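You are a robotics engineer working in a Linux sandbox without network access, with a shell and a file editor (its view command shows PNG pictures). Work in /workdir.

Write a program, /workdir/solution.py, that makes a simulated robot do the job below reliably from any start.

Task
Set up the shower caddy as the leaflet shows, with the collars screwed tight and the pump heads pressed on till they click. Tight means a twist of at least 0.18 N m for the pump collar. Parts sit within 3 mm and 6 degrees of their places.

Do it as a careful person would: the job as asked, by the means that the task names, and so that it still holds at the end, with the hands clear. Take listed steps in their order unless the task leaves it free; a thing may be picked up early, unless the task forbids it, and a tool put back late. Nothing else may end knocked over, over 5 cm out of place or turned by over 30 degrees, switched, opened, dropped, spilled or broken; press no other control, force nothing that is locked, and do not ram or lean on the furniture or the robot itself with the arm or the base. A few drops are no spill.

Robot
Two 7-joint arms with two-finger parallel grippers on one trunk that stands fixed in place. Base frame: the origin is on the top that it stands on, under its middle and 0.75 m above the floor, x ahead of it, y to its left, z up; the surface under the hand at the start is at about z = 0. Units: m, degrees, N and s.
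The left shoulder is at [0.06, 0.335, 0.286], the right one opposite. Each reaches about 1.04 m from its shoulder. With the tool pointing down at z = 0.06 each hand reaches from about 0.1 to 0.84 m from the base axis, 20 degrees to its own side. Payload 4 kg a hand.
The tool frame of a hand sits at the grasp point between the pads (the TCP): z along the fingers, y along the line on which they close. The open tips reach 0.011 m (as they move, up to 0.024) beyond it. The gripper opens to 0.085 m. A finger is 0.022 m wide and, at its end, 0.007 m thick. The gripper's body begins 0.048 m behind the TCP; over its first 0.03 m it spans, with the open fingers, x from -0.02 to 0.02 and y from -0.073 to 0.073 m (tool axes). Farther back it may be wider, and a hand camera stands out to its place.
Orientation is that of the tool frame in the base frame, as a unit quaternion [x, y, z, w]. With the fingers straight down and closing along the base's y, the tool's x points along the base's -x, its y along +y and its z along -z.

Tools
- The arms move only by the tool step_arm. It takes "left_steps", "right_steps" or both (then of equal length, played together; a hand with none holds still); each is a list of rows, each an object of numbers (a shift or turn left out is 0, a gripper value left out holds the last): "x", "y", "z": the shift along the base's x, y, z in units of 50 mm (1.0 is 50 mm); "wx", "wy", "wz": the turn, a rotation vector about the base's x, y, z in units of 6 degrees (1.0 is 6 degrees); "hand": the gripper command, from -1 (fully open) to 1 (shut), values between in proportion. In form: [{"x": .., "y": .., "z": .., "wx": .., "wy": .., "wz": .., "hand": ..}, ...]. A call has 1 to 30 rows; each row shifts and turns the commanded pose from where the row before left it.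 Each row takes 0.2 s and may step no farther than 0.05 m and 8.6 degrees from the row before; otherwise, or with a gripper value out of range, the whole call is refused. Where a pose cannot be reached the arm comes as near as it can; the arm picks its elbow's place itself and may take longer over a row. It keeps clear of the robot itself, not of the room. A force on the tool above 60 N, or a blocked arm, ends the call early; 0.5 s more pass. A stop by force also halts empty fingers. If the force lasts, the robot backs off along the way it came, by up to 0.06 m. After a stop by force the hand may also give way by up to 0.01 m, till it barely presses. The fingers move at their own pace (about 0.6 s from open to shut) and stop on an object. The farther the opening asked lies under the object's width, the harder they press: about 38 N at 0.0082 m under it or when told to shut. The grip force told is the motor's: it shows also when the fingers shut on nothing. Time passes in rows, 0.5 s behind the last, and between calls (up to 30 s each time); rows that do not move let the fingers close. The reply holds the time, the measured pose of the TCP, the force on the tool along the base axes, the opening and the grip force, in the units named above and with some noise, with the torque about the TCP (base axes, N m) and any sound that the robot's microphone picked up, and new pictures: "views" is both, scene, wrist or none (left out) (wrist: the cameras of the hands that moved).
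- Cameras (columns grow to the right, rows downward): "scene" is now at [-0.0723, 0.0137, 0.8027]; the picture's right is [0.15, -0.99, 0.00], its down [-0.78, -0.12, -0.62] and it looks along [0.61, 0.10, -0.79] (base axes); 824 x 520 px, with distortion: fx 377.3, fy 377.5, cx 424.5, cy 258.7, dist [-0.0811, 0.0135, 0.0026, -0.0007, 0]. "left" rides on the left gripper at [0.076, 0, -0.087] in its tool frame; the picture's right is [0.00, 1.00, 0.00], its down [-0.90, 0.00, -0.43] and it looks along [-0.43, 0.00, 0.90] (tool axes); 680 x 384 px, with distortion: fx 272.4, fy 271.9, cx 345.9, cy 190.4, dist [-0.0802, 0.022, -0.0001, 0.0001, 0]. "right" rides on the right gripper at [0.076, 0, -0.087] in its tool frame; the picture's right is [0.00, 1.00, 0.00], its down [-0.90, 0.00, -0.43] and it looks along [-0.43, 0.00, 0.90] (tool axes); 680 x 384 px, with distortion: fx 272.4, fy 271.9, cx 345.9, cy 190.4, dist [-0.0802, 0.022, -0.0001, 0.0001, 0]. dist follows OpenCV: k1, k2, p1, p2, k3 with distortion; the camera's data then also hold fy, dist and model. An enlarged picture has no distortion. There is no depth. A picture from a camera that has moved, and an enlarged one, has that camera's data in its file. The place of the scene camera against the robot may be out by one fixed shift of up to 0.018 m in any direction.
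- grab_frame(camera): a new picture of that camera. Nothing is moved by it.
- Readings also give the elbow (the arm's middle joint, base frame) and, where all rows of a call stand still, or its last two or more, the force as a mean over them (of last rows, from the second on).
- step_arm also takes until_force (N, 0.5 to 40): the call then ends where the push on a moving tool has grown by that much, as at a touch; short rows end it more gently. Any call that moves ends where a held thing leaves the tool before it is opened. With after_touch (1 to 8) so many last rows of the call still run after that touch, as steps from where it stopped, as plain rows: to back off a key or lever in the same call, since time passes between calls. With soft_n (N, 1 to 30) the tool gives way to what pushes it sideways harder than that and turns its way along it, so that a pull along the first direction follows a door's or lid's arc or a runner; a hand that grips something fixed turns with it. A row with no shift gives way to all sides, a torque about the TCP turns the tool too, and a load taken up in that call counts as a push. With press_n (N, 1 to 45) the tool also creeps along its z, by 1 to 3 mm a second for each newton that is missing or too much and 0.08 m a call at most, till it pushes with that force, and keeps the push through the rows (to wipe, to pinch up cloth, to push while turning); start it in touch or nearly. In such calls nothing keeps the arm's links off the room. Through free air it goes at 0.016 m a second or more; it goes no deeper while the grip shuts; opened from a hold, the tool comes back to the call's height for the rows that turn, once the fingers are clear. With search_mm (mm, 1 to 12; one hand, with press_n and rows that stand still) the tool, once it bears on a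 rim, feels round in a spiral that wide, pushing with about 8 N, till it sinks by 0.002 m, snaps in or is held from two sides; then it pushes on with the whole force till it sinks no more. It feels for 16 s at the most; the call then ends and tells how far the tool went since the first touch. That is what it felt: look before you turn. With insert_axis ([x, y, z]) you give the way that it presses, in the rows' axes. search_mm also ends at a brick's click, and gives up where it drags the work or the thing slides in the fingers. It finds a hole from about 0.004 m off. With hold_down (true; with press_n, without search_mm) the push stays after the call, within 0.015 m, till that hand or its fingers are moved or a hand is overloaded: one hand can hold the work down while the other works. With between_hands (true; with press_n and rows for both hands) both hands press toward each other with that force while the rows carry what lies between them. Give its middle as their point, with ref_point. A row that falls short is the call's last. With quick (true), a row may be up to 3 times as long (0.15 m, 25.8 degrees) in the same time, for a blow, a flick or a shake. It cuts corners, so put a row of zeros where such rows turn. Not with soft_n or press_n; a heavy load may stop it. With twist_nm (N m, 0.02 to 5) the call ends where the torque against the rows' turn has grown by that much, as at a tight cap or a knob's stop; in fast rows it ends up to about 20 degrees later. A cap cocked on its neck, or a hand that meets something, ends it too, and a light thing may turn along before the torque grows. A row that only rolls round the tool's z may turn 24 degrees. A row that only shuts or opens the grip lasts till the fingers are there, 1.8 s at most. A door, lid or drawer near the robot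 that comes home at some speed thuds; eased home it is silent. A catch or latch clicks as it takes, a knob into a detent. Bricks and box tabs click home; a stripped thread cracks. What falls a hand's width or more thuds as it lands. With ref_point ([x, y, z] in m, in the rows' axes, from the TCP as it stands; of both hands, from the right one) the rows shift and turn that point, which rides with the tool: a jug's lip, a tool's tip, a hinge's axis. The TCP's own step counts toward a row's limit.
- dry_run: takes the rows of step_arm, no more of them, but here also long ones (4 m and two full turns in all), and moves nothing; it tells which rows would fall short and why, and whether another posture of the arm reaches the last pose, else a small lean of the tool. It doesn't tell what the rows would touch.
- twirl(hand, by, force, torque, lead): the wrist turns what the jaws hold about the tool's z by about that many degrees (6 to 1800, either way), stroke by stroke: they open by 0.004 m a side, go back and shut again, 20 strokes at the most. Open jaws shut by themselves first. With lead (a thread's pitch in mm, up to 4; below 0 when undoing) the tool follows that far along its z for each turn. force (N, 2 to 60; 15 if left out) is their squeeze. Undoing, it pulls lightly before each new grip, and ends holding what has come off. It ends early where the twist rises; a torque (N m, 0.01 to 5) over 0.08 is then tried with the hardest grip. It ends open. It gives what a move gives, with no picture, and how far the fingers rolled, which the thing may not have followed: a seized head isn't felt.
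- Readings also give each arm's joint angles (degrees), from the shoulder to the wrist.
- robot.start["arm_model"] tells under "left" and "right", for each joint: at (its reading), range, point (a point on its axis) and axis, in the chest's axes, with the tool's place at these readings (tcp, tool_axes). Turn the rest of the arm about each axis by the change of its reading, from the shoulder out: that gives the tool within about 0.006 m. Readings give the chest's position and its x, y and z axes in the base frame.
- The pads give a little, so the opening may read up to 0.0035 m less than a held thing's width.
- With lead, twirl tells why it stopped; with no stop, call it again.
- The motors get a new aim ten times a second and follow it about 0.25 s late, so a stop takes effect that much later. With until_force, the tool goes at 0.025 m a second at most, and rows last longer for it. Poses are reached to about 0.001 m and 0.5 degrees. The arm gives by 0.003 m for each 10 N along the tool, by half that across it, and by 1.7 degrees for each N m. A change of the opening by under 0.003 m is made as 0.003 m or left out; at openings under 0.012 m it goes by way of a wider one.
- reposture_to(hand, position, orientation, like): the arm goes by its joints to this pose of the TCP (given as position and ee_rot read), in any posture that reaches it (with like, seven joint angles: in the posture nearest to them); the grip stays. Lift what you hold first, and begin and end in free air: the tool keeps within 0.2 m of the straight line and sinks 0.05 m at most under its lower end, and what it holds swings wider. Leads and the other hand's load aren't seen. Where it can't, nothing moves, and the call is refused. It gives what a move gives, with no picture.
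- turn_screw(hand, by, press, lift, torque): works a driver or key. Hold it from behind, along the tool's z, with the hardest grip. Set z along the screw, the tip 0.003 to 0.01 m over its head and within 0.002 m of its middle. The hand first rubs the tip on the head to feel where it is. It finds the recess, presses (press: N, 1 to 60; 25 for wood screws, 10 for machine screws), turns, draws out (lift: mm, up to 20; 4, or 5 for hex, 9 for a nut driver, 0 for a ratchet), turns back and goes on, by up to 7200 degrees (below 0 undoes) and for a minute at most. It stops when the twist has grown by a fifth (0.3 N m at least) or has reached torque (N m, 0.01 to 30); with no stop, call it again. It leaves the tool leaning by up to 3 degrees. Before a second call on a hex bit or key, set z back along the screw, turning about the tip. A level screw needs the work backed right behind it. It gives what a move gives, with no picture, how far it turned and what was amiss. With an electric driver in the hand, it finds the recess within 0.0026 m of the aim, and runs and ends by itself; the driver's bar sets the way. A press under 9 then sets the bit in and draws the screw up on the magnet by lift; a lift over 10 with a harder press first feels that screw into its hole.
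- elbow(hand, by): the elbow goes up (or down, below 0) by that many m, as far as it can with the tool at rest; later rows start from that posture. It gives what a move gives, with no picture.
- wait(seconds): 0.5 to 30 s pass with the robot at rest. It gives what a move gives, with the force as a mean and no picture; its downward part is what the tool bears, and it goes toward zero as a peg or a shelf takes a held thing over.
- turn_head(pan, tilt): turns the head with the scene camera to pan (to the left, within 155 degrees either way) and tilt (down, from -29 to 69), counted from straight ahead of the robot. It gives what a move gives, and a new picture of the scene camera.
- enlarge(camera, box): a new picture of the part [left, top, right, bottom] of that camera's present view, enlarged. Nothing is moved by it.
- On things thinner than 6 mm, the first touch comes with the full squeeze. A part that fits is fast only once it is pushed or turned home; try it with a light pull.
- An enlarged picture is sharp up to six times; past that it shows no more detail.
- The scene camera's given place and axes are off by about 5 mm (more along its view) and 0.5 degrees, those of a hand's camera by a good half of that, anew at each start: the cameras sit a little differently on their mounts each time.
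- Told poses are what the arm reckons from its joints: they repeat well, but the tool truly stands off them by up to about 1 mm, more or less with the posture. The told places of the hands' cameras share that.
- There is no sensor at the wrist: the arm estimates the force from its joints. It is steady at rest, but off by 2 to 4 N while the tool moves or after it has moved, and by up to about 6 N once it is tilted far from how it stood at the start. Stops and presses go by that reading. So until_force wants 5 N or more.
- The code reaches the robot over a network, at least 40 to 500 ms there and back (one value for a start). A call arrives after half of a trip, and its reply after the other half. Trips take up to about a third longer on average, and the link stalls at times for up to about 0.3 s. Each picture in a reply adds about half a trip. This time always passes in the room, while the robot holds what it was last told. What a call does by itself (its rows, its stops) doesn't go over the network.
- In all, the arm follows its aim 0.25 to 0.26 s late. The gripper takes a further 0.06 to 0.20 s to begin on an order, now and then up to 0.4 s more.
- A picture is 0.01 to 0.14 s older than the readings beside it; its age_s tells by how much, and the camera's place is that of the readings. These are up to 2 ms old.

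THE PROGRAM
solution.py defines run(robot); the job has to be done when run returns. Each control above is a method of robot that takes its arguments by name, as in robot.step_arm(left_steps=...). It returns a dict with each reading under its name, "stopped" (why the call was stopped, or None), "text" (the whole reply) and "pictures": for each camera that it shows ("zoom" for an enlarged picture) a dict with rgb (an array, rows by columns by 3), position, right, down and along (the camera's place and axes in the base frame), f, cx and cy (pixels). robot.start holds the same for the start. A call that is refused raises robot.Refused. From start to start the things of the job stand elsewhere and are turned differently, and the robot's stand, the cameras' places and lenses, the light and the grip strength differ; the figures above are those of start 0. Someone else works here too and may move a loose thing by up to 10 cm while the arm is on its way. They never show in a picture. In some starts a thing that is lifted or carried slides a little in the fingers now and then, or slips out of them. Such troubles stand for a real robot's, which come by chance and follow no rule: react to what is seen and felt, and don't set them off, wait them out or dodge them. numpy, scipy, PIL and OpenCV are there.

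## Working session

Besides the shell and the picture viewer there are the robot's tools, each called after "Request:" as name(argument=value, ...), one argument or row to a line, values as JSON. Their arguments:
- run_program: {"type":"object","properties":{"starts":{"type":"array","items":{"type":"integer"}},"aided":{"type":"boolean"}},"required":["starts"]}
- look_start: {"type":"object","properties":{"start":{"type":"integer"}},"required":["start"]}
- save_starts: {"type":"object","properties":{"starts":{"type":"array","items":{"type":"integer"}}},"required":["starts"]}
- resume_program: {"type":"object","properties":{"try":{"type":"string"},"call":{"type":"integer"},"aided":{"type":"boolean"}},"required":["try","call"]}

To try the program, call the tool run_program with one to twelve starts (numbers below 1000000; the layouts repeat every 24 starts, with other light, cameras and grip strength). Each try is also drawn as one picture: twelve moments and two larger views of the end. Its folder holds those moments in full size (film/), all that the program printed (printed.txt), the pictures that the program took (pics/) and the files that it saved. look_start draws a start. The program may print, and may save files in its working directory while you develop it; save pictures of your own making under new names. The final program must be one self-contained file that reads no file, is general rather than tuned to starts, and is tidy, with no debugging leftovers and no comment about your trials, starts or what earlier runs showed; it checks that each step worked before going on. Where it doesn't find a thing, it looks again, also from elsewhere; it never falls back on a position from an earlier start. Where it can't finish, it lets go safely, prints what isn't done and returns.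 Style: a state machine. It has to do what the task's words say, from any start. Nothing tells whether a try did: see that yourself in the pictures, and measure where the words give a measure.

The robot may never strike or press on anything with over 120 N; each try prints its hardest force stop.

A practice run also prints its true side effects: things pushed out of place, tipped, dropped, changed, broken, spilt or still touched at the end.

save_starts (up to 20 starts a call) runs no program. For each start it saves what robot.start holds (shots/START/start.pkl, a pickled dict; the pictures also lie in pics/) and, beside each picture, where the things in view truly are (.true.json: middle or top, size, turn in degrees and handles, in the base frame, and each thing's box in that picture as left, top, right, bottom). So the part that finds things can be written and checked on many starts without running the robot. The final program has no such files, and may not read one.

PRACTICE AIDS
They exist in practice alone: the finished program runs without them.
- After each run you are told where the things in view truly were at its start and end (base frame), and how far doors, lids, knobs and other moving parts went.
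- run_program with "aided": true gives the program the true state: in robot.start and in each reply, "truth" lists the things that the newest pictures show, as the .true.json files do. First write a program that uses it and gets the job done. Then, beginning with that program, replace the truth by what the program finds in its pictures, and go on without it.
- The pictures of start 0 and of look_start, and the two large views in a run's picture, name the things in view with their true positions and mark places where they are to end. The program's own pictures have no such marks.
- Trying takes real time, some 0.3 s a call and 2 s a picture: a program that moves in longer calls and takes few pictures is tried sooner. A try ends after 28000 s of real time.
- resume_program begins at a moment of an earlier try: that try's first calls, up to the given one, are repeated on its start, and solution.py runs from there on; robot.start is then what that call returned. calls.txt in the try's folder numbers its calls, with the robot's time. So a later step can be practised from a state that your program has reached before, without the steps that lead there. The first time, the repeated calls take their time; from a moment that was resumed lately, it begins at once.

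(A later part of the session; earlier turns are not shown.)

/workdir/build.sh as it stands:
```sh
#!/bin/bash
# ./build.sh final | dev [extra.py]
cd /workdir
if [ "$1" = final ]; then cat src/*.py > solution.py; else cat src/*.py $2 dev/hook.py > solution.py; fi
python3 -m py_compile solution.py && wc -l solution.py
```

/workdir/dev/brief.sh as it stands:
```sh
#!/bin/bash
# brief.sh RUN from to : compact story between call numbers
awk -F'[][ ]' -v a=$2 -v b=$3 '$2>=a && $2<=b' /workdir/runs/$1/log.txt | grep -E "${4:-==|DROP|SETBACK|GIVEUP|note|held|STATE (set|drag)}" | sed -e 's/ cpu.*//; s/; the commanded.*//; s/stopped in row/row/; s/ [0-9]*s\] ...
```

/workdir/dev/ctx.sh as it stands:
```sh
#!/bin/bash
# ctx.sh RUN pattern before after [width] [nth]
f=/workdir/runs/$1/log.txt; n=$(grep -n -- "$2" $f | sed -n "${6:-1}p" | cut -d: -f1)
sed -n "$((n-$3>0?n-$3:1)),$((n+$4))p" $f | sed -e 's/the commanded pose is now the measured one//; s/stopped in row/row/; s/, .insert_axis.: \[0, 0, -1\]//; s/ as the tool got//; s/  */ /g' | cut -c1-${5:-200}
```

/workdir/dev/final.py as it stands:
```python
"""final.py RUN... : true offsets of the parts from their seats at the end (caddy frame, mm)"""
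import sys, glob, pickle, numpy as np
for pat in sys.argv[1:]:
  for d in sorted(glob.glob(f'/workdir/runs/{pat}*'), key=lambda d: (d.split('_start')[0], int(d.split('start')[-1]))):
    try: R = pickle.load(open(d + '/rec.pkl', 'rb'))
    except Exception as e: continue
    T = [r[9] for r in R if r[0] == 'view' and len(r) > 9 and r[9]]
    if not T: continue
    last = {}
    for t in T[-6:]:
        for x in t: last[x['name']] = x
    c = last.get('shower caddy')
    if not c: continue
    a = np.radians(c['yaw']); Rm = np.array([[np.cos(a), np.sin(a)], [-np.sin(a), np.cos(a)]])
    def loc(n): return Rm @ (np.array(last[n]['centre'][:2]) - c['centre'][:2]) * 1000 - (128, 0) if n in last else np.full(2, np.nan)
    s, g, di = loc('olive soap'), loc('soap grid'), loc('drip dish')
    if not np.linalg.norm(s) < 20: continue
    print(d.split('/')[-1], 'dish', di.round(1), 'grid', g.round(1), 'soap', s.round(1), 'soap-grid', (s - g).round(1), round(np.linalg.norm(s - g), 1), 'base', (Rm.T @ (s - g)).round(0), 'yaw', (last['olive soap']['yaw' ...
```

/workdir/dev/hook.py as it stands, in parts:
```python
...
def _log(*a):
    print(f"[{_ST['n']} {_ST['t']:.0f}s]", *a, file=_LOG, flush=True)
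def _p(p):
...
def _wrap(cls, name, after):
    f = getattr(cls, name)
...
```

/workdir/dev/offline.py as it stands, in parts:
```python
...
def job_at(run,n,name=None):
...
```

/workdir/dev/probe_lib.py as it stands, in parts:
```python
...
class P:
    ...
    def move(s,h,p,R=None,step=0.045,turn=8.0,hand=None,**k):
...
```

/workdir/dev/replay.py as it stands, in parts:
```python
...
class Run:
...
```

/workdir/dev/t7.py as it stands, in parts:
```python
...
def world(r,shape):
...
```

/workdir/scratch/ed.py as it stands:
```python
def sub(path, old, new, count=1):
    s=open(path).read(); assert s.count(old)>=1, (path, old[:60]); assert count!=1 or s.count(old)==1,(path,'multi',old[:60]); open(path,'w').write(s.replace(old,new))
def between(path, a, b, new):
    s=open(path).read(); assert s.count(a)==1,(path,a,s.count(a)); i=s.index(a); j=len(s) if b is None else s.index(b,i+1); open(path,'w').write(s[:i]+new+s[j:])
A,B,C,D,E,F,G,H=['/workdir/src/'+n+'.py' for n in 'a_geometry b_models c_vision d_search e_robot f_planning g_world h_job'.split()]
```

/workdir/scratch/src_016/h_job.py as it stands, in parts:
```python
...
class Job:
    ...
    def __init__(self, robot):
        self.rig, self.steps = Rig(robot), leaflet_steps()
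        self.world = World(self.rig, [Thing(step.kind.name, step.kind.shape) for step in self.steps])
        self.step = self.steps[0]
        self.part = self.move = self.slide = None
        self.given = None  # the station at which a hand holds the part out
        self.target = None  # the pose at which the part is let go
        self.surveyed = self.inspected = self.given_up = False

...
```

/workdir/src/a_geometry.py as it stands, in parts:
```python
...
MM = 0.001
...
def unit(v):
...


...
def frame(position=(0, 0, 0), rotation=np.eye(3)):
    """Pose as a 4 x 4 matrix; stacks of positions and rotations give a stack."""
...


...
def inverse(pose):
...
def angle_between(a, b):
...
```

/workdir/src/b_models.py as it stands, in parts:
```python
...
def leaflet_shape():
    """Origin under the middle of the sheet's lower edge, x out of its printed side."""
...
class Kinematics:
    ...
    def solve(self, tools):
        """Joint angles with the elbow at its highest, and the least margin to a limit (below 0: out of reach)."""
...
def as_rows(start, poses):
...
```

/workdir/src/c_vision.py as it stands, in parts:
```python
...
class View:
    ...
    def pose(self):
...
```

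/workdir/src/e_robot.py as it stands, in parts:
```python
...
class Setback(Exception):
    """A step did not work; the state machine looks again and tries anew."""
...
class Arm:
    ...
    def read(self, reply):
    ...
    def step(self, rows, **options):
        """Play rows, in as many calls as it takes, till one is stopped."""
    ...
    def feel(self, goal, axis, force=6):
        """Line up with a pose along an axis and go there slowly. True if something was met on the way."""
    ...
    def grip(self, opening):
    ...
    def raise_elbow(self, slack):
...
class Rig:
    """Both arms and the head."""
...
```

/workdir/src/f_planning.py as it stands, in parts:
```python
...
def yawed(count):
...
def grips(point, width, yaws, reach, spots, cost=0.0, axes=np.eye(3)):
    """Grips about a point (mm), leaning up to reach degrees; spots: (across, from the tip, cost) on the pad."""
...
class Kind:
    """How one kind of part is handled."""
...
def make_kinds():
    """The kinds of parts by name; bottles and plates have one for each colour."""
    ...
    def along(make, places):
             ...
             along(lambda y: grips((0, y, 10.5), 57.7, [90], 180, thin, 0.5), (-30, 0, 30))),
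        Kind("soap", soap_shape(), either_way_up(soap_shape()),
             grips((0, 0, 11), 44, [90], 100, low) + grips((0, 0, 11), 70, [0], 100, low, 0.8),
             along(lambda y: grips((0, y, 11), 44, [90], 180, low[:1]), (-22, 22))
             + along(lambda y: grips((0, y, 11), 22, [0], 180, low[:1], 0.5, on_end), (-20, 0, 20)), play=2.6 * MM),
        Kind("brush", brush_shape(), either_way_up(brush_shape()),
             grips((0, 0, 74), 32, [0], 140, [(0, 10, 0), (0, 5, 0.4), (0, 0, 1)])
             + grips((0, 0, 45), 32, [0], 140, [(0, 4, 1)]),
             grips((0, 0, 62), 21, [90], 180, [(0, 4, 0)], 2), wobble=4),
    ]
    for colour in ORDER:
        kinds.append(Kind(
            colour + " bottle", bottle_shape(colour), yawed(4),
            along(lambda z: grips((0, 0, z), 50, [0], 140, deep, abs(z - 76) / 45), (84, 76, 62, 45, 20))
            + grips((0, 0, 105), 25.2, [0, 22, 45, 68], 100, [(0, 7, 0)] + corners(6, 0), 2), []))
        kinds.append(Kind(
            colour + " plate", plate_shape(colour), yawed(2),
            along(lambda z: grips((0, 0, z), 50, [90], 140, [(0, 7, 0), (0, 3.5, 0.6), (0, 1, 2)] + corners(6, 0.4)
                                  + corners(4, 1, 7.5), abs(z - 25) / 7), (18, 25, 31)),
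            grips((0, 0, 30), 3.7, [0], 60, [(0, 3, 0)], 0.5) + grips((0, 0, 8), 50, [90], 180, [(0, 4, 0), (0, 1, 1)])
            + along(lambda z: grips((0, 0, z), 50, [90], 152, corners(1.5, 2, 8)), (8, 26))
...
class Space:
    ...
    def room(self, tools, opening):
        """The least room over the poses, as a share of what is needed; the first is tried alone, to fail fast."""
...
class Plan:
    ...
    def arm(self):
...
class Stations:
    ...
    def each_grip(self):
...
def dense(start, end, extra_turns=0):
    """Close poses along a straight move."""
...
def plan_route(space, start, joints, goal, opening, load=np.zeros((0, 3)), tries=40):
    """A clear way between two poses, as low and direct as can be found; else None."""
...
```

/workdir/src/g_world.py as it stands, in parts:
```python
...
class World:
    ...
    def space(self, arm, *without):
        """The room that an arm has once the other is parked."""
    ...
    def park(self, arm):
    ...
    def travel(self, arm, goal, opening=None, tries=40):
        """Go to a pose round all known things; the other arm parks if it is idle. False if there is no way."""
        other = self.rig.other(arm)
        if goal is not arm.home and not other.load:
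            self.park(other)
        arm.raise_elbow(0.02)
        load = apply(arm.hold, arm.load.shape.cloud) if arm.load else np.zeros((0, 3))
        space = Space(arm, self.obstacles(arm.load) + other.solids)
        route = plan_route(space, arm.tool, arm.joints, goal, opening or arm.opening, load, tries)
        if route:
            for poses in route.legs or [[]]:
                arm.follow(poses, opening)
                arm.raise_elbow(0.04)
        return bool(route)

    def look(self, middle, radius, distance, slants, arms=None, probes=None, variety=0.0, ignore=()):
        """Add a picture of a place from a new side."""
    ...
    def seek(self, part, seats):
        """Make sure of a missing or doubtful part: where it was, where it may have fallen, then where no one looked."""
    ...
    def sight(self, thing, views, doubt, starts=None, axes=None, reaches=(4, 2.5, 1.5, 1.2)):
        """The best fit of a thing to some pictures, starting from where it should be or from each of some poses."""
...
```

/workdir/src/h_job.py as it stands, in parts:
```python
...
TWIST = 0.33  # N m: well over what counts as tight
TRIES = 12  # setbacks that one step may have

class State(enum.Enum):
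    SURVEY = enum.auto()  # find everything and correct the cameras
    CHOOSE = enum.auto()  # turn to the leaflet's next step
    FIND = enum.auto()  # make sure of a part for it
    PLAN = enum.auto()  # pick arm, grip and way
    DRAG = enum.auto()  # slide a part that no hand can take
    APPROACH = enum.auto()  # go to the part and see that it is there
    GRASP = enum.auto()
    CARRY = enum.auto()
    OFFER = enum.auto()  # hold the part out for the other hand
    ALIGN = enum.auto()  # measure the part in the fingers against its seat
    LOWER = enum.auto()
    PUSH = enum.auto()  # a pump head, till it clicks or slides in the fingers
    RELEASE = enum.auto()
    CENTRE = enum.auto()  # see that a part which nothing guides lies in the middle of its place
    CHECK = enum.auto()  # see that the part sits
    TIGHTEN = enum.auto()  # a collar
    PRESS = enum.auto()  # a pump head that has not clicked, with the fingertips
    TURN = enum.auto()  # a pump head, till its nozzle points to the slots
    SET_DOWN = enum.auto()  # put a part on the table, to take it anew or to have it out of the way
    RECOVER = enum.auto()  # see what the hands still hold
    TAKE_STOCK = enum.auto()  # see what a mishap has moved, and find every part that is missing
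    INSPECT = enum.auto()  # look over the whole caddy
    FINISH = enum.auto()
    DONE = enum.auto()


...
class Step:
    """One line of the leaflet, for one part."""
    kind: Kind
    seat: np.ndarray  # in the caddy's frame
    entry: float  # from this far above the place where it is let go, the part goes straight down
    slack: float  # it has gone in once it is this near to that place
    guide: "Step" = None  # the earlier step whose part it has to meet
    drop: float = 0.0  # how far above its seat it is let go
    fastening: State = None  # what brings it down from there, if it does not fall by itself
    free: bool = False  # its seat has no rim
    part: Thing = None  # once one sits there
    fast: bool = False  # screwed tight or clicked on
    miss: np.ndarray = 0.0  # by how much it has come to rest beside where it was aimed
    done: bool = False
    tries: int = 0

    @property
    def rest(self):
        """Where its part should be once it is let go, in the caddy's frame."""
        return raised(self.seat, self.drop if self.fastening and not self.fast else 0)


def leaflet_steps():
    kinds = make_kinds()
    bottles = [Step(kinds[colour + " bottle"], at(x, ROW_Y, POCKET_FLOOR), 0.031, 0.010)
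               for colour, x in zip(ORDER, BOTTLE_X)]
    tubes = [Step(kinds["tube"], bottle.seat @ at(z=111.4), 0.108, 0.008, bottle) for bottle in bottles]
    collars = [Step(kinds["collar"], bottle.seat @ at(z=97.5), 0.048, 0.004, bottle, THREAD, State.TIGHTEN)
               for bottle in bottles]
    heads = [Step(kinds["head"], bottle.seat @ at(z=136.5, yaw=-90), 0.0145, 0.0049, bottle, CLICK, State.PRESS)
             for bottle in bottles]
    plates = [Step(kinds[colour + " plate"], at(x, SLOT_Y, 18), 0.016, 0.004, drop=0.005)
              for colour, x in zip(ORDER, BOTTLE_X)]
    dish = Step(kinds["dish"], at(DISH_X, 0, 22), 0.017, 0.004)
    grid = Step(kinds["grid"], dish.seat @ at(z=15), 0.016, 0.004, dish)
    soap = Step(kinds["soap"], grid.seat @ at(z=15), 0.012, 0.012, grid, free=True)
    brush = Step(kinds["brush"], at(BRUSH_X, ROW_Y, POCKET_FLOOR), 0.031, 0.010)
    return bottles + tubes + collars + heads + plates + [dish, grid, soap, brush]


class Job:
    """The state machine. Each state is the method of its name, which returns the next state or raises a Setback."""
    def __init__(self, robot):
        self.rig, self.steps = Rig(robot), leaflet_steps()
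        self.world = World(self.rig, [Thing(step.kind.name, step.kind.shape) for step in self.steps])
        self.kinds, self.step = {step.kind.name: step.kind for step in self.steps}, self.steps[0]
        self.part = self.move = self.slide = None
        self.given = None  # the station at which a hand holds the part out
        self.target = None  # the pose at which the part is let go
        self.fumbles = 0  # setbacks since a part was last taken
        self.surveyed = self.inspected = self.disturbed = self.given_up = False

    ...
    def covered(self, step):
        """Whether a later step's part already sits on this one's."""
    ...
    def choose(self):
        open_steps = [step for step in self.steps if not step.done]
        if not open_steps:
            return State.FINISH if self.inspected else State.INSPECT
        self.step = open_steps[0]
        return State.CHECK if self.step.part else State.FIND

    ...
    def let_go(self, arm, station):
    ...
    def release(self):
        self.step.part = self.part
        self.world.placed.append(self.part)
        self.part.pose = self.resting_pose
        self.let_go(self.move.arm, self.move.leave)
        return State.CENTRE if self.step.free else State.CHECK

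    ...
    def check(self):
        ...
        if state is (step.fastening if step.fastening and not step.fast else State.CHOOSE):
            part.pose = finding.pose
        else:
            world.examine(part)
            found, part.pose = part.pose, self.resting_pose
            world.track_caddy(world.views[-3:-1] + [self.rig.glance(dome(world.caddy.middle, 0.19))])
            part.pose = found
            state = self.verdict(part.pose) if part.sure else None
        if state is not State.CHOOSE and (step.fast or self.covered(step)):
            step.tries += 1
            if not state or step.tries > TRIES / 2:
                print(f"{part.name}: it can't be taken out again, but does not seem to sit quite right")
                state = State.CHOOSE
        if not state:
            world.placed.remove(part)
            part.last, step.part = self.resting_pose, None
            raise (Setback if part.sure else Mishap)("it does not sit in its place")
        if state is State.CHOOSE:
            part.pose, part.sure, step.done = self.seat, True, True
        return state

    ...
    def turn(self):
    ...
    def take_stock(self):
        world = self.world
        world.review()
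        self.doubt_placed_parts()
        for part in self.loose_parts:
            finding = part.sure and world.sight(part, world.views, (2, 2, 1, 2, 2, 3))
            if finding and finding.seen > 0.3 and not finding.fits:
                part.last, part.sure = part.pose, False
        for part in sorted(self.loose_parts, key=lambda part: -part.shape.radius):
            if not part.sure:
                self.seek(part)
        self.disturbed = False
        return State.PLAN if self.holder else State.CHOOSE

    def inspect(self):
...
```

View /workdir/scratch/o.png

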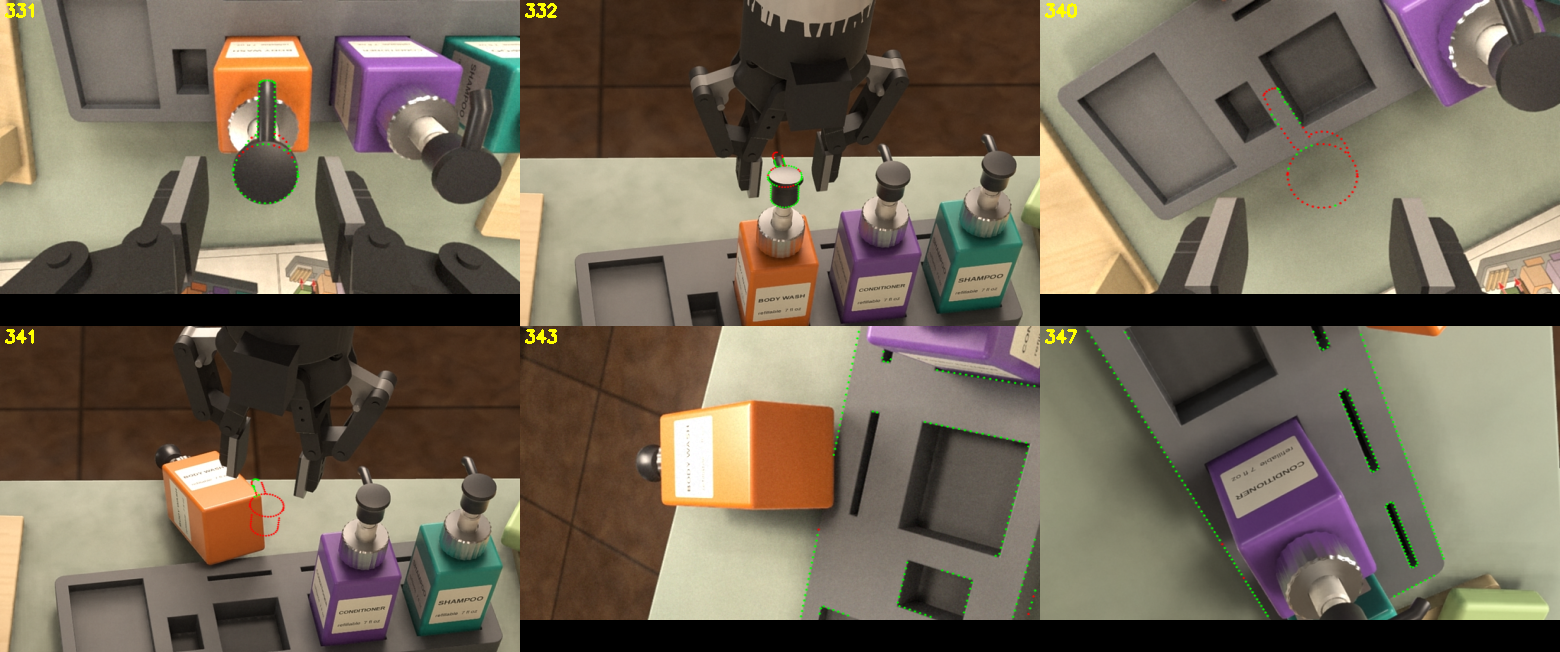

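```bash
cd /workdir && export OMP_NUM_THREADS=1 OPENBLAS_NUM_THREADS=1; grep -c "heard: snap" runs/03[01]*/log.txt | tr '\n' ' '; echo; python3 dev/final.py 031; dev/brief.sh 031_start91 480 999 "soap|SETBACK|grid|caddy" 190 | tail -42; dev/ctx.sh 031_start93 "no way to carry" 6 8 200
```

```text
runs/030_start55/log.txt:3 runs/030_start61/log.txt:3 runs/030_start73/log.txt:3 runs/030_start78/log.txt:3 runs/030_start83/log.txt:3 runs/030_start86/log.txt:3 runs/030_start87/log.txt:3 runs/031_start100/log.txt:3 runs/031_start88/log.txt:3 runs/031_start91/log.txt:3 runs/031_start92/log.txt:3 runs/031_start93/log.txt:3 runs/031_start94/log.txt:3 runs/031_start98/log.txt:3 
031_start88 dish [0.3 1.8] grid [0.4 2.7] soap [-0.6  2.9] soap-grid [-1.   0.2] 1.0 base [0. 1.] yaw 0.0
031_start91 dish [0.  0.1] grid [0.  0.1] soap [ 0.7 -0.6] soap-grid [ 0.7 -0.7] 1.0 base [-0.  1.] yaw 0.0
031_start92 dish [-0.1  1. ] grid [-0.1  1. ] soap [0.3 0.1] soap-grid [ 0.4 -0.9] 1.0 base [ 0. -1.] yaw 1.0
031_start93 dish [0.1 0.3] grid [0.1 0.3] soap [-0.6  1. ] soap-grid [-0.7  0.7] 1.0 base [ 0. -1.] yaw 1.0
031_start94 dish [0.4 0.3] grid [ 0.1 -0.6] soap [ 0.1 -0.6] soap-grid [0. 0.] 0.0 base [0. 0.] yaw 0.0
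031_start98 dish [0.  0.2] grid [0.  0.2] soap [0.  0.2] soap-grid [0. 0.] 0.0 base [0. 0.] yaw 0.0
031_start100 dish [-0.2 -1.6] grid [-0.1 -0.6] soap [-0.1 -0.6] soap-grid [0. 0.] 0.0 base [0. 0.] yaw 0.0
[481] held grid #[480,481] firm p0.68 loose p0.72 [0.2,-0.5,-1.3] [0.4,-1.5,-0.1] firm (0.75:1.4/0.50:0.6) TRUE[1.4,-0.6,-0.1] t0 y134.0
[481] sight caddy #[480] d[0.2,0.3,0.4] r[0.0,-0.0,0.1] p0.76 (0.76:0.4) c0.17 TRUE[1.0,-0.3,-1.7] t0 y134.0
[487] sight grid #[486,487] d[0.1,-0.4,1.3] r[-0.5,1.3,-0.3] p0.78 (0.78:1.4/0.78:0.6) c0.59 TRUE[1.1,0.2,-0.8] t0 y134.0
[487] == soap right cost 0.3 lean 0 w 44 from [749.3,-102.9,11.3] y-84.8 t22.2
[492] sight soap #[491,492] d[-0.7,-0.0,-0.6] r[1.1,-3.0,0.3] p0.63 (0.76:1.2/0.47:1.2) c0.70 TRUE[1.5,-0.2,1.2] t21 y-85.0
[500] held soap #[499,500] firm p0.61 loose p0.67 [1.2,-0.8,-2.7] [-0.4,2.6,-0.8] firm (0.74:0.9/0.28:0.5) TRUE[2.1,0.7,1.2] t3 y-46.0
[500] sight caddy #[499] d[0.3,-0.0,0.4] r[0.0,-0.0,0.1] p0.84 (0.84:0.6) c0.18 TRUE[0.7,-0.2,-1.6] t0 y134.0
[500] sight grid #[499] d[0.5,-0.3,0.1] r[0.0,-0.0,-0.1] p0.69 (0.69:0.4) c0.43 TRUE[0.7,0.4,0.4] t0 y134.0
[508] sight caddy #[506,508] d[0.5,-0.3,-0.1] r[-0.0,-0.0,0.1] p0.71 (0.69:1.1/0.74:0.6) c0.32 TRUE[0.2,0.0,-1.2] t0 y134.0
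[508] sight grid #[506,508] d[0.3,0.5,0.1] r[0.0,0.0,-0.4] p0.68 (0.65:0.4/0.69:0.4) c0.12 TRUE[0.5,-0.0,0.4] t0 y134.0
[508] sight soap #[506,508] d[0.7,1.4,-0.1] r[0.1,0.1,-0.3] p0.79 (0.77:1.2/0.76:1.2) c0.88 TRUE[1.1,0.0,0.1] t0 y-46.0
[508] SETBACK soap in centre : it is off the middle
[508] == soap right cost 0.1 lean 0 w 44 from [429.9,18.0,51.9] y134.0 t0.1
[511] sight soap #[510,511] d[-0.8,-0.4,-0.1] r[0.1,-0.3,0.1] p0.66 (0.75:1.2/0.47:0.9) c0.82 TRUE[1.9,0.5,0.2] t0 y-46.0
[517] held soap #[516,517] firm p0.59 loose p0.67 [1.8,0.1,-2.8] [-0.2,3.5,0.7] SLID (0.62:1.0/0.67:0.5) TRUE[0.5,-0.2,-1.6] t0 y-46.0
[522] held soap #[516,517,519,521] firm p0.53 loose p0.64 [1.8,1.2,-0.8] [0.0,0.5,-0.1] SLID (0.28:1.1/0.68:0.5/0.77:1.0/0.73:0.8) TRUE[-0.7,0.2,-0.7] t0 y-46.0
[522] sight caddy #[516] d[-0.6,0.2,0.7] r[0.1,-0.0,-0.1] p0.84 (0.84:0.6) c0.01 TRUE[0.9,-0.1,-1.9] t0 y134.0
[522] sight grid #[516] d[0.4,-0.3,0.2] r[0.0,-0.0,-0.1] p0.67 (0.67:0.3) c0.26 TRUE[0.9,0.5,0.3] t0 y134.0
[530] sight caddy #[528,530] d[0.8,-0.1,-0.2] r[-0.0,-0.0,0.1] p0.71 (0.69:1.1/0.74:0.6) c0.21 TRUE[0.1,-0.0,-1.0] t0 y134.0
[530] sight grid #[528,530] d[0.3,0.6,0.1] r[-0.0,0.0,-0.4] p0.71 (0.69:0.4/0.70:0.4) c0.22 TRUE[0.3,-0.1,0.4] t0 y134.0
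[530] sight soap #[528,530] d[-1.7,0.1,-0.3] r[0.0,0.1,-0.2] p0.74 (0.69:1.2/0.74:1.2) c0.87 TRUE[0.3,-0.7,0.3] t0 y-46.0
[530] SETBACK soap in centre : it is off the middle
[530] == soap right cost 0.2 lean 0 w 44 from [427.7,16.7,51.7] y134.2 t0.1
[533] sight soap #[532,533] d[-0.8,-0.4,0.0] r[0.1,-0.3,-0.0] p0.65 (0.74:1.2/0.46:0.9) c0.81 TRUE[1.1,-0.3,0.2] t0 y-46.0
[539] held soap #[538,539] firm p0.59 loose p0.67 [1.5,-0.7,-2.7] [-1.3,4.4,-0.8] SLID (0.65:1.1/0.61:0.6) TRUE[1.4,-0.4,-2.1] t1 y-46.0
[544] held soap #[538,539,541,543] firm p0.61 loose p0.64 [1.3,1.2,-0.4] [0.7,0.4,0.2] firm (0.39:1.1/0.39:0.5/0.79:1.0/0.65:0.7) TRUE[0.6,1.7,0.6] t1 y-46.0
[544] sight caddy #[538] d[-1.0,0.1,0.7] r[0.1,-0.0,-0.1] p0.82 (0.82:0.5) c0.44 TRUE[1.1,-0.0,-1.9] t0 y134.0
[544] sight grid #[538] d[0.4,-0.3,0.2] r[0.0,-0.0,-0.1] p0.68 (0.68:0.4) c0.18 TRUE[1.1,0.5,0.3] t0 y134.0
[552] sight caddy #[550,552] d[1.0,-0.0,-0.2] r[-0.0,-0.0,0.1] p0.71 (0.68:1.0/0.74:0.6) c0.27 TRUE[0.1,-0.0,-1.1] t0 y134.0
[552] sight grid #[550,552] d[0.2,0.4,0.0] r[0.0,0.0,-0.3] p0.69 (0.67:0.4/0.68:0.4) c0.06 TRUE[0.4,-0.0,0.5] t0 y134.0
[552] sight soap #[550,552] d[0.3,1.6,-0.1] r[0.1,0.1,-0.2] p0.74 (0.70:1.2/0.73:1.2) c0.89 TRUE[0.3,-0.2,0.1] t0 y-46.0
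[554] sight soap #[553,554] d[-0.1,1.4,0.5] r[0.5,2.7,0.2] p0.74 (0.72:1.2/0.69:0.8) c0.75 TRUE[0.2,0.0,-0.5] t0 y-46.0
[565] sight caddy #[564] d[-0.6,-0.1,0.2] r[0.0,-0.0,-0.2] p0.75 (0.75:0.3) c0.17 TRUE[0.7,0.1,-1.5] t0 y134.0
[578] sight caddy #[573,576,578] d[0.6,-0.3,-0.2] r[0.0,0.1,0.0] p0.77 (0.79:0.6/0.72:0.6/0.77:0.5) c-0.09 TRUE[0.1,0.4,-1.0] t0 y134.0
[585] sight caddy #[580,582,585] d[0.1,0.2,0.1] r[-0.1,0.0,0.0] p0.63 (0.58:1.2/0.66:1.2/0.65:1.1) c-0.05 TRUE[-0.0,0.1,-1.4] t0 y134.0
[585] sight soap #[580,582,585] d[0.5,0.9,-0.2] r[0.7,-0.5,-0.5] p0.63 (0.71:1.2/0.55:1.2/0.50:0.7) c0.72 TRUE[-0.3,0.4,0.2] t0 y-46.0
[231 648s] grip 0.05 w=0.0496
[234 650s] sight collar #[233, 234] d[-0.3, -0.2, 0.7] r[0.9, 0.7, 0.0] p0.64 (0.65:1.3/0.61:1.3) c-0.10
[234 650s] == collar left cost 2.3 lean 13 w 34 open 0.05/0.05 from [177.7, 91.2, 6.6] y157.1 t22.3 cpu 5s real 1050s
[238 662s] sight collar #[237, 238] d[-0.3, 0.6, -2.0] r[-0.1, 1.8, 1.0] p0.72 (0.72:1.5/0.00:0.0) c0.92
[239 666s] feel met=False tool [174.0, 86.7, 30.9] y-154.8 t170.2 part F[0.9, -0.3, 0.0]
[240 667s] grip 0 w=0.0332
[241 669s] SETBACK collar in carry : there is no way to carry it
[241 669s] STATE recover
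[242 671s] grip 0 w=0.0332
[242 671s] == collar left cost 0.3 lean 13 w 33 open 0.045/0.049 from [177.1, 91.9, 49.6] y158.4 t20.9 cpu 1s real 1072s
[249 684s] held collar #[248, 249] firm p0.57 loose p0.65 [0.6, 0.8, -2.2] [0.5, -0.8, -0.2] SLID (0.64:1.0/0.58:0.4)
[251 688s] look [0.46, -0.07, 0.17] #251 eye [0.63, -0.21, 0.3] 6s
[253 691s] look [0.46, -0.07, 0.17] #253 eye [0.59, -0.28, 0.25] 6s
[254 694s] held collar #[248, 249, 251, 253] firm p0.54 loose p0.58 [2.0, 0.9, -0.8] [-0.3, 4.5, 0.4] firm (0.57:1.0/0.40:0.5/0.59:1.1/0.42:1.0)
[254 694s] sight caddy #[248] d[0.4, -0.3, -0.4] r[-0.0, -0.0, 0.0] p0.74 (0.74:0.4) c0.22 TRUE[0.1, 1.8, -0.8] t0 y132.0
```

```bash
cd /workdir/scratch && cat > e1.py <<'EOF'
from ed import *
sub(H,'''        self.step.part = self.part
        self.world.placed.append(self.part)
        self.part.pose = self.resting_pose
        self.let_go(self.move.arm, self.move.leave)
''','''        leave, slid = self.move.leave, max(-self.height, 0)
        self.step.part = self.part
        self.world.placed.append(self.part)
        self.part.pose = self.resting_pose
        self.let_go(self.move.arm, replace(leave, back=leave.back + slid))
''')
sub(G,'''        arm.raise_elbow(0.02)
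        load =''','''        if opening and abs(opening - arm.width) > 3 * MM and self.space(arm).room(arm.tool[None], opening) < 1:
            self.park(arm)  # the fingers have no room to open or shut where they are
        arm.raise_elbow(0.02)
        load =''')
sub(H,'''    done: bool = False
''','''    done: bool = False
    flawed: bool = False  # its part does not seem to sit right, but can't be taken out again
''')
sub(H,'''        if state is not State.CHOOSE and (step.fast or self.covered(step)):
            step.tries += 1
            if not state or step.tries > TRIES / 2:
                print(f"{part.name}: it can't be taken out again, but does not seem to sit quite right")
                state = State.CHOOSE
''','''        stuck = state is not State.CHOOSE and (step.fast or self.covered(step))
        step.tries += stuck
        step.flawed = stuck and (not state or step.tries > TRIES / 2)
        if step.flawed:
            state = State.CHOOSE
''')
sub(H,'if not step.done]\n    print','if step.flawed or not step.done]\n    print')
EOF
python3 e1.py; cd ..; ./build.sh dev; python3 - <<'EOF'
import cv2,numpy as np
d='/workdir/runs/022_start9/pics/'
ims=[cv2.resize(cv2.imread(d+n+'.png'),(680,400)) for n in ('068_scene','066_zoom','072_zoom','074_zoom','078_zoom','080_zoom')]
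cv2.imwrite('/workdir/scratch/o.png',np.vstack([np.hstack(ims[i:i+2]) for i in (0,2,4)]))
EOF
```

```text
2945 solution.py
```

View /workdir/scratch/o.png

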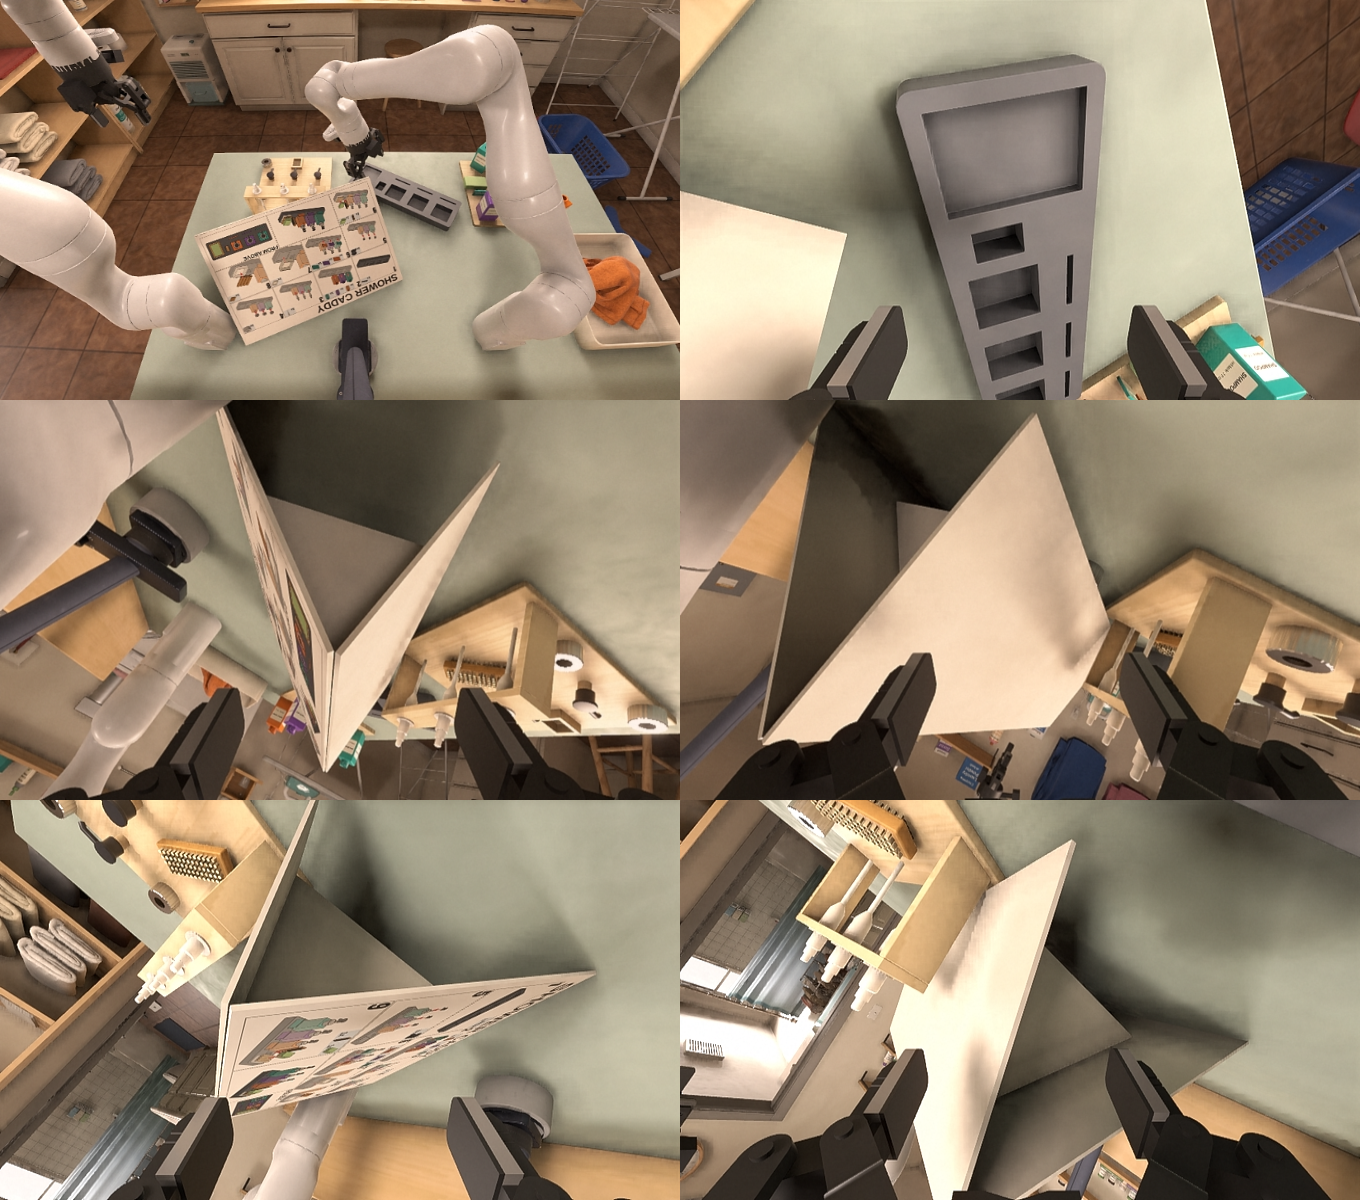

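```bash
cd /workdir/scratch && cat > e1.py <<'EOF'
from ed import *
sub(F,'''             grips((0, 0, 62), 21, [90], 180, [(0, 4, 0)], 2), wobble=4),
''','''             grips((0, 0, 62), 21, [90], 180, [(0, 4, 0)], 2), wobble=4),
        Kind("leaflet", leaflet_shape(), yawed(1), [],
             along(lambda end: grips((-100, 210 * end, 1.25), 2.5, [0, 180], 51, [(0, 30, 0), (0, 22, 1)], 0,
                                     turn(X, -90 * end)), (-1, 1))),
''')
sub(H,'''def leaflet_steps():
    kinds = make_kinds()
''','''def leaflet_steps(kinds):
''')
sub(H,'''        self.rig, self.steps = Rig(robot), leaflet_steps()
''','''        self.rig, self.kinds = Rig(robot), make_kinds()
        self.steps = leaflet_steps(self.kinds)
''')
sub(H,'''        self.kinds, self.step = {step.kind.name: step.kind for step in self.steps}, self.steps[0]
''','''        self.step = self.steps[0]
''')
sub(H,'''self.surveyed = self.inspected = self.disturbed = self.given_up = False''','''self.surveyed = self.uncovered = self.inspected = self.disturbed = self.given_up = False''')
sub(H,'''    INSPECT = enum''','''    UNCOVER = enum.auto()  # shift the leaflet's stand a little if it lies toppled and a part is missing
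    INSPECT = enum''')
sub(H,'''            if not part.sure:
                self.seek(part)
        self.disturbed = False
        return State.PLAN if self.holder else State.CHOOSE
''','''            if not (part.sure or self.seek(part) or self.holder or self.uncovered) and world.leaflet.pose[2, 2] < 0.5:
                return State.UNCOVER
        self.disturbed = False
        return State.PLAN if self.holder else State.CHOOSE

    def uncover(self):
        world, stand, opening = self.world, self.world.leaflet, 0.025
        takes = sorted(take for arm in self.rig.arms
                       for take in self.kinds["leaflet"].takes(world.space(arm, stand), stand.pose).each_grip())
        take = next((take for take in takes if world.travel(take.arm, take.clear, opening)), None)
        if take is None:
            raise Setback("there is no way to the leaflet's stand")
        arm, before = take.arm, stand.pose
        hinge = before @ frame(stand.shape.hull[stand.shape.hull[:, 2].argmax()])
        shift = frame(NUDGE * unit(before[:3, 2] * (1, 1, 0)))
        up, down = (hinge @ frame(rotation=turn(Y, tilt)) @ inverse(hinge) @ take.tool for tilt in (-6, 6))
        if not arm.feel(take.tool, take.tool[:3, 2], force=8):
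            arm.grip(0)
            self.uncovered = arm.width > 0.5 * MM
            stops = [arm.tool, up, shift @ up, shift @ down]
            for first, last in zip(stops, stops[1:]):
                arm.step(as_rows(first, dense(first, last)), until_force=12)
            stand.pose = arm.tool @ inverse(take.tool) @ before
        self.let_go(arm, replace(take, opening=opening))
        world.park(arm)
        for _ in range(3):
            world.look(stand.middle, stand.shape.radius, 0.45, (15, 28, 40), ignore=[stand])
        stand.pose = world.sight(stand, world.views, (8, 8, 5, 2, 2, 3), reaches=(20, 12, 6, 3, 2)).pose
        return State.TAKE_STOCK
''')
sub(H,'''TRIES = 12''','''NUDGE = 0.044  # how far a thing that is no part of the job may be shifted
TRIES = 12''')
EOF
python3 e1.py; cd ..; cat > dev/stop.py <<'EOF'


def _stop(s):
    for a in s.rig.arms: s.world.park(a)
    return State.DONE
Job.choose = _stop
_wrap(Arm, 'step', lambda a, r, dt, rows, **k: k.get('until_force') == 12 and _log('  step', len(rows), _p(a.tool), 'F', a.force, 'M', a.moment, 'w', a.width))
EOF
cat build.sh; ./build.sh dev dev/stop.py; tail -25 dev/hook.py | cut -c1-220
```

```text
#!/bin/bash
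# ./build.sh final | dev [extra.py]
cd /workdir
if [ "$1" = final ]; then cat src/*.py > solution.py; else cat src/*.py $2 dev/hook.py > solution.py; fi
python3 -m py_compile solution.py && wc -l solution.py
2982 solution.py
    def g(s):
        w = s.world; _ST['job'] = s
        _REC.append(('state', _ST['n'], name, _world(w), [(a.tool, a.joints, a.width) for a in s.rig.arms], w.table and w.table.sides, _ST.setdefault('all', list(s.steps)).index(s.step),
                     dict(sure=[t.sure for t in w.parts], steps=[(t.part and w.parts.index(t.part), t.fast, t.done) for t in _ST['all']], last=[t.last for t in w.parts], mounts=[(c.mount.copy(), c.table) for c in [s.rig.
                          loads=[(a.load and w.parts.index(a.load), a.hold, a.held_width) for a in s.rig.arms])))
        if name not in ('choose', 'find', 'plan', 'approach', 'grasp', 'carry', 'align', 'lower', 'push', 'release', 'check'): _log('STATE', name)
        t = _time.process_time()
        try: r = f(s)
        except (Setback, ValueError) as e:
            _log('SETBACK', s.step.kind.name, 'in', name, ':', e if isinstance(e, Setback) else _tb.format_exc()); _pickle.dump(_REC, open('rec.pkl', 'wb')); raise
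        if name == 'plan' and r in (State.APPROACH, State.CARRY):
            _log(f'== {s.part.name} {_mv(s.move)} from {_p(s.part.pose)} cpu {_time.process_time()-t:.0f}s real {_time.time()-_ST["t0"]:.0f}s')
        return r
    g.__name__ = name; setattr(Job, name, g)
for _n in State:
    if _n is not State.DONE: _state(_n.name.lower())
_run = run
def run(robot):
    _REC.append(('start', {k: v for k, v in robot.start.items()}))
    try: _run(_Spy(robot))
    except BaseException:
        _log(_tb.format_exc()); print(_tb.format_exc()[-400:])
    finally:
        _log('END real', round(_time.time() - _ST['t0']), 'cpu', round(_time.process_time()), 'MB', __import__('resource').getrusage(0).ru_maxrss // 1024)
        _pickle.dump(_REC, open('rec.pkl', 'wb'))
```

```bash
cd /workdir && export OMP_NUM_THREADS=1 OPENBLAS_NUM_THREADS=1 && cat > scratch/p9.py <<'EOF'
exec(open('/workdir/dev/offline.py').read())
run=Run('021_start9'); job=job_at(run,45,'choose'); w=job.world; st=w.leaflet
print(st.pose.round(3), len(job.kinds['leaflet'].pickups))
for arm in job.rig.arms:
    T=job.kinds['leaflet'].takes(w.space(arm,st),st.pose); e=T.each_grip()
    print(arm.name,np.isfinite(T.bounds).sum(),[(round(s.cost,1),int(angle_between(s.tool[:3,2],-Z)),s.tool[:3,3].round(2).tolist()) for s in e[:6]])
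    print([bool(plan_route(w.space(arm),arm.home,arm.kinematics.solve(arm.home)[0],s.clear,0.025)) for s in e[:4]])
EOF
python3 scratch/p9.py
```

```text
Traceback (most recent call last):
  File "/workdir/scratch/p9.py", line 2, in <module>
    run=Run('021_start9'); job=job_at(run,45,'choose'); w=job.world; st=w.leaflet
                               ~~~~~~^^^^^^^^^^^^^^^^^
  File "<string>", line 6, in job_at
IndexError: list index out of range
```

```bash
cd /workdir && export OMP_NUM_THREADS=1 OPENBLAS_NUM_THREADS=1 && sed -i "s/run,45,/run,70,/" scratch/p9.py && python3 scratch/p9.py
```

```text
[[-0.204 -0.412 -0.888  0.317]
 [-0.099  0.911 -0.4    0.156]
 [ 0.974  0.006 -0.226  0.208]
 [ 0.     0.     0.     1.   ]] 88
left 42 [(np.float64(1.6), 82, [0.25, 0.35, 0.11]), (np.float64(1.6), 76, [0.25, 0.35, 0.11]), (np.float64(1.7), 73, [0.25, 0.35, 0.11]), (np.float64(1.8), 69, [0.25, 0.35, 0.11]), (np.float64(2.0), 89, [0.25, 0.35, 0.11]), (np.float64(2.1), 82, [0.25, 0.35, 0.11])]
[True, True, True, True]
right 16 [(np.float64(1.6), 69, [0.42, -0.02, 0.11]), (np.float64(1.6), 58, [0.42, -0.03, 0.11]), (np.float64(1.8), 66, [0.42, -0.03, 0.11]), (np.float64(1.9), 69, [0.42, -0.03, 0.11]), (np.float64(3.1), 73, [0.42, -0.03, 0.11]), (np.float64(3.6), 73, [0.42, -0.02, 0.11])]
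[True, True, True, True]
```

Request:
run_program(
  starts=[33,57],
  aided=true,
)

```text
start 33: the program crashed; ended at 0 s after 0 calls; force stops 0; side effects: none; picture: runs/032_start33/film.png
truly, at the start (base frame, m): shower caddy middle [0.481, -0.153, 0.015], turned 59.0 degrees; refill bottle middle [0.607, -0.424, 0.068], turned -137.0 degrees; pump tube middle [0.422, 0.114, 0.084], turned 83.0 degrees; name plate middle [0.481, -0.395, 0.021], turned 88.0 degrees; refill bottle middle [0.406, -0.392, 0.068], turned 88.0 degrees; pump tube middle [0.422, 0.189, 0.084], turned 96.0 degrees; name plate middle [0.476, -0.545, 0.021], turned 88.0 degrees; refill bottle middle [0.395, -0.573, 0.068], turned 119.0 degrees; pump tube middle [0.422, 0.264, 0.084], turned 101.0 degrees; name plate middle [0.479, -0.47, 0.021], turned 88.0 degrees; drip dish middle [0.543, -0.592, 0.022], turned 176.0 degrees; soap grid middle [0.626, -0.517, 0.02], turned 172.0 degrees; olive soap middle [0.525, -0.386, 0.023], turned 176.0 degrees; hand brush middle [0.473, 0.167, 0.021], turned 5.0 degrees; pump collar middle [0.616, 0.29, 0.019], turned -33.0 degrees; pump head middle [0.558, 0.112, 0.032], turned 81.0 degrees
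truly, at the end (base frame, m): shower caddy middle [0.481, -0.153, 0.015], turned 59.0 degrees; refill bottle middle [0.607, -0.424, 0.068], turned -137.0 degrees; pump tube middle [0.422, 0.114, 0.084], turned 83.0 degrees; name plate middle [0.481, -0.395, 0.021], turned 88.0 degrees; refill bottle middle [0.406, -0.392, 0.068], turned 88.0 degrees; pump tube middle [0.422, 0.189, 0.084], turned 96.0 degrees; name plate middle [0.476, -0.545, 0.021], turned 88.0 degrees; refill bottle middle [0.395, -0.573, 0.068], turned 119.0 degrees; pump tube middle [0.422, 0.264, 0.084], turned 101.0 degrees; name plate middle [0.479, -0.47, 0.021], turned 88.0 degrees; drip dish middle [0.543, -0.592, 0.022], turned 176.0 degrees; soap grid middle [0.626, -0.517, 0.02], turned 172.0 degrees; olive soap middle [0.525, -0.386, 0.023], turned 176.0 degrees; hand brush middle [0.473, 0.167, 0.021], turned 5.0 degrees; pump collar middle [0.616, 0.29, 0.019], turned -33.0 degrees; pump head middle [0.558, 0.112, 0.032], turned 81.0 degrees
Traceback (most recent call last):
  File "solution.py", line 2881, in <module>
    _wrap(Arm, 'step', lambda a, r, dt, rows, **k: k.get('until_force') == 12 and _log('  step', len(rows), _p(a.tool), 'F', a.force, 'M', a.moment, 'w', a.width))
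    ^^^^^
NameError: name '_wrap' is not defined

start 57: the program crashed; ended at 0 s after 0 calls; force stops 0; side effects: none; picture: runs/032_start57/film.png
truly, at the start (base frame, m): shower caddy middle [0.481, -0.153, 0.015], turned 59.0 degrees; refill bottle middle [0.607, -0.424, 0.068], turned -137.0 degrees; pump tube middle [0.422, 0.114, 0.084], turned 83.0 degrees; name plate middle [0.481, -0.395, 0.021], turned 88.0 degrees; refill bottle middle [0.406, -0.392, 0.068], turned 88.0 degrees; pump tube middle [0.422, 0.189, 0.084], turned 96.0 degrees; name plate middle [0.476, -0.545, 0.021], turned 88.0 degrees; refill bottle middle [0.395, -0.573, 0.068], turned 119.0 degrees; pump tube middle [0.422, 0.264, 0.084], turned 101.0 degrees; name plate middle [0.479, -0.47, 0.021], turned 88.0 degrees; drip dish middle [0.543, -0.592, 0.022], turned 176.0 degrees; soap grid middle [0.626, -0.517, 0.02], turned 172.0 degrees; olive soap middle [0.525, -0.386, 0.023], turned 176.0 degrees; hand brush middle [0.473, 0.167, 0.021], turned 5.0 degrees; pump collar middle [0.616, 0.29, 0.019], turned -33.0 degrees; pump head middle [0.558, 0.112, 0.032], turned 81.0 degrees
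truly, at the end (base frame, m): shower caddy middle [0.481, -0.153, 0.015], turned 59.0 degrees; refill bottle middle [0.607, -0.424, 0.068], turned -137.0 degrees; pump tube middle [0.422, 0.114, 0.084], turned 83.0 degrees; name plate middle [0.481, -0.395, 0.021], turned 88.0 degrees; refill bottle middle [0.406, -0.392, 0.068], turned 88.0 degrees; pump tube middle [0.422, 0.189, 0.084], turned 96.0 degrees; name plate middle [0.476, -0.545, 0.021], turned 88.0 degrees; refill bottle middle [0.395, -0.573, 0.068], turned 119.0 degrees; pump tube middle [0.422, 0.264, 0.084], turned 101.0 degrees; name plate middle [0.479, -0.47, 0.021], turned 88.0 degrees; drip dish middle [0.543, -0.592, 0.022], turned 176.0 degrees; soap grid middle [0.626, -0.517, 0.02], turned 172.0 degrees; olive soap middle [0.525, -0.386, 0.023], turned 176.0 degrees; hand brush middle [0.473, 0.167, 0.021], turned 5.0 degrees; pump collar middle [0.616, 0.29, 0.019], turned -33.0 degrees; pump head middle [0.558, 0.112, 0.032], turned 81.0 degrees
Traceback (most recent call last):
  File "solution.py", line 2881, in <module>
    _wrap(Arm, 'step', lambda a, r, dt, rows, **k: k.get('until_force') == 12 and _log('  step', len(rows), _p(a.tool), 'F', a.force, 'M', a.moment, 'w', a.width))
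    ^^^^^
NameError: name '_wrap' is not defined
```

```bash
cd /workdir && tail -1 dev/stop.py > scratch/l.txt && sed -i '$d' dev/stop.py && sed -i "/^_wrap(World, 'seek'/r scratch/l.txt" dev/hook.py && ./build.sh dev dev/stop.py && cd scratch && python3 -c "import runpy; runpy.run_path('../solution.py'); print('loads')"
```

```text
2982 solution.py
loads
```

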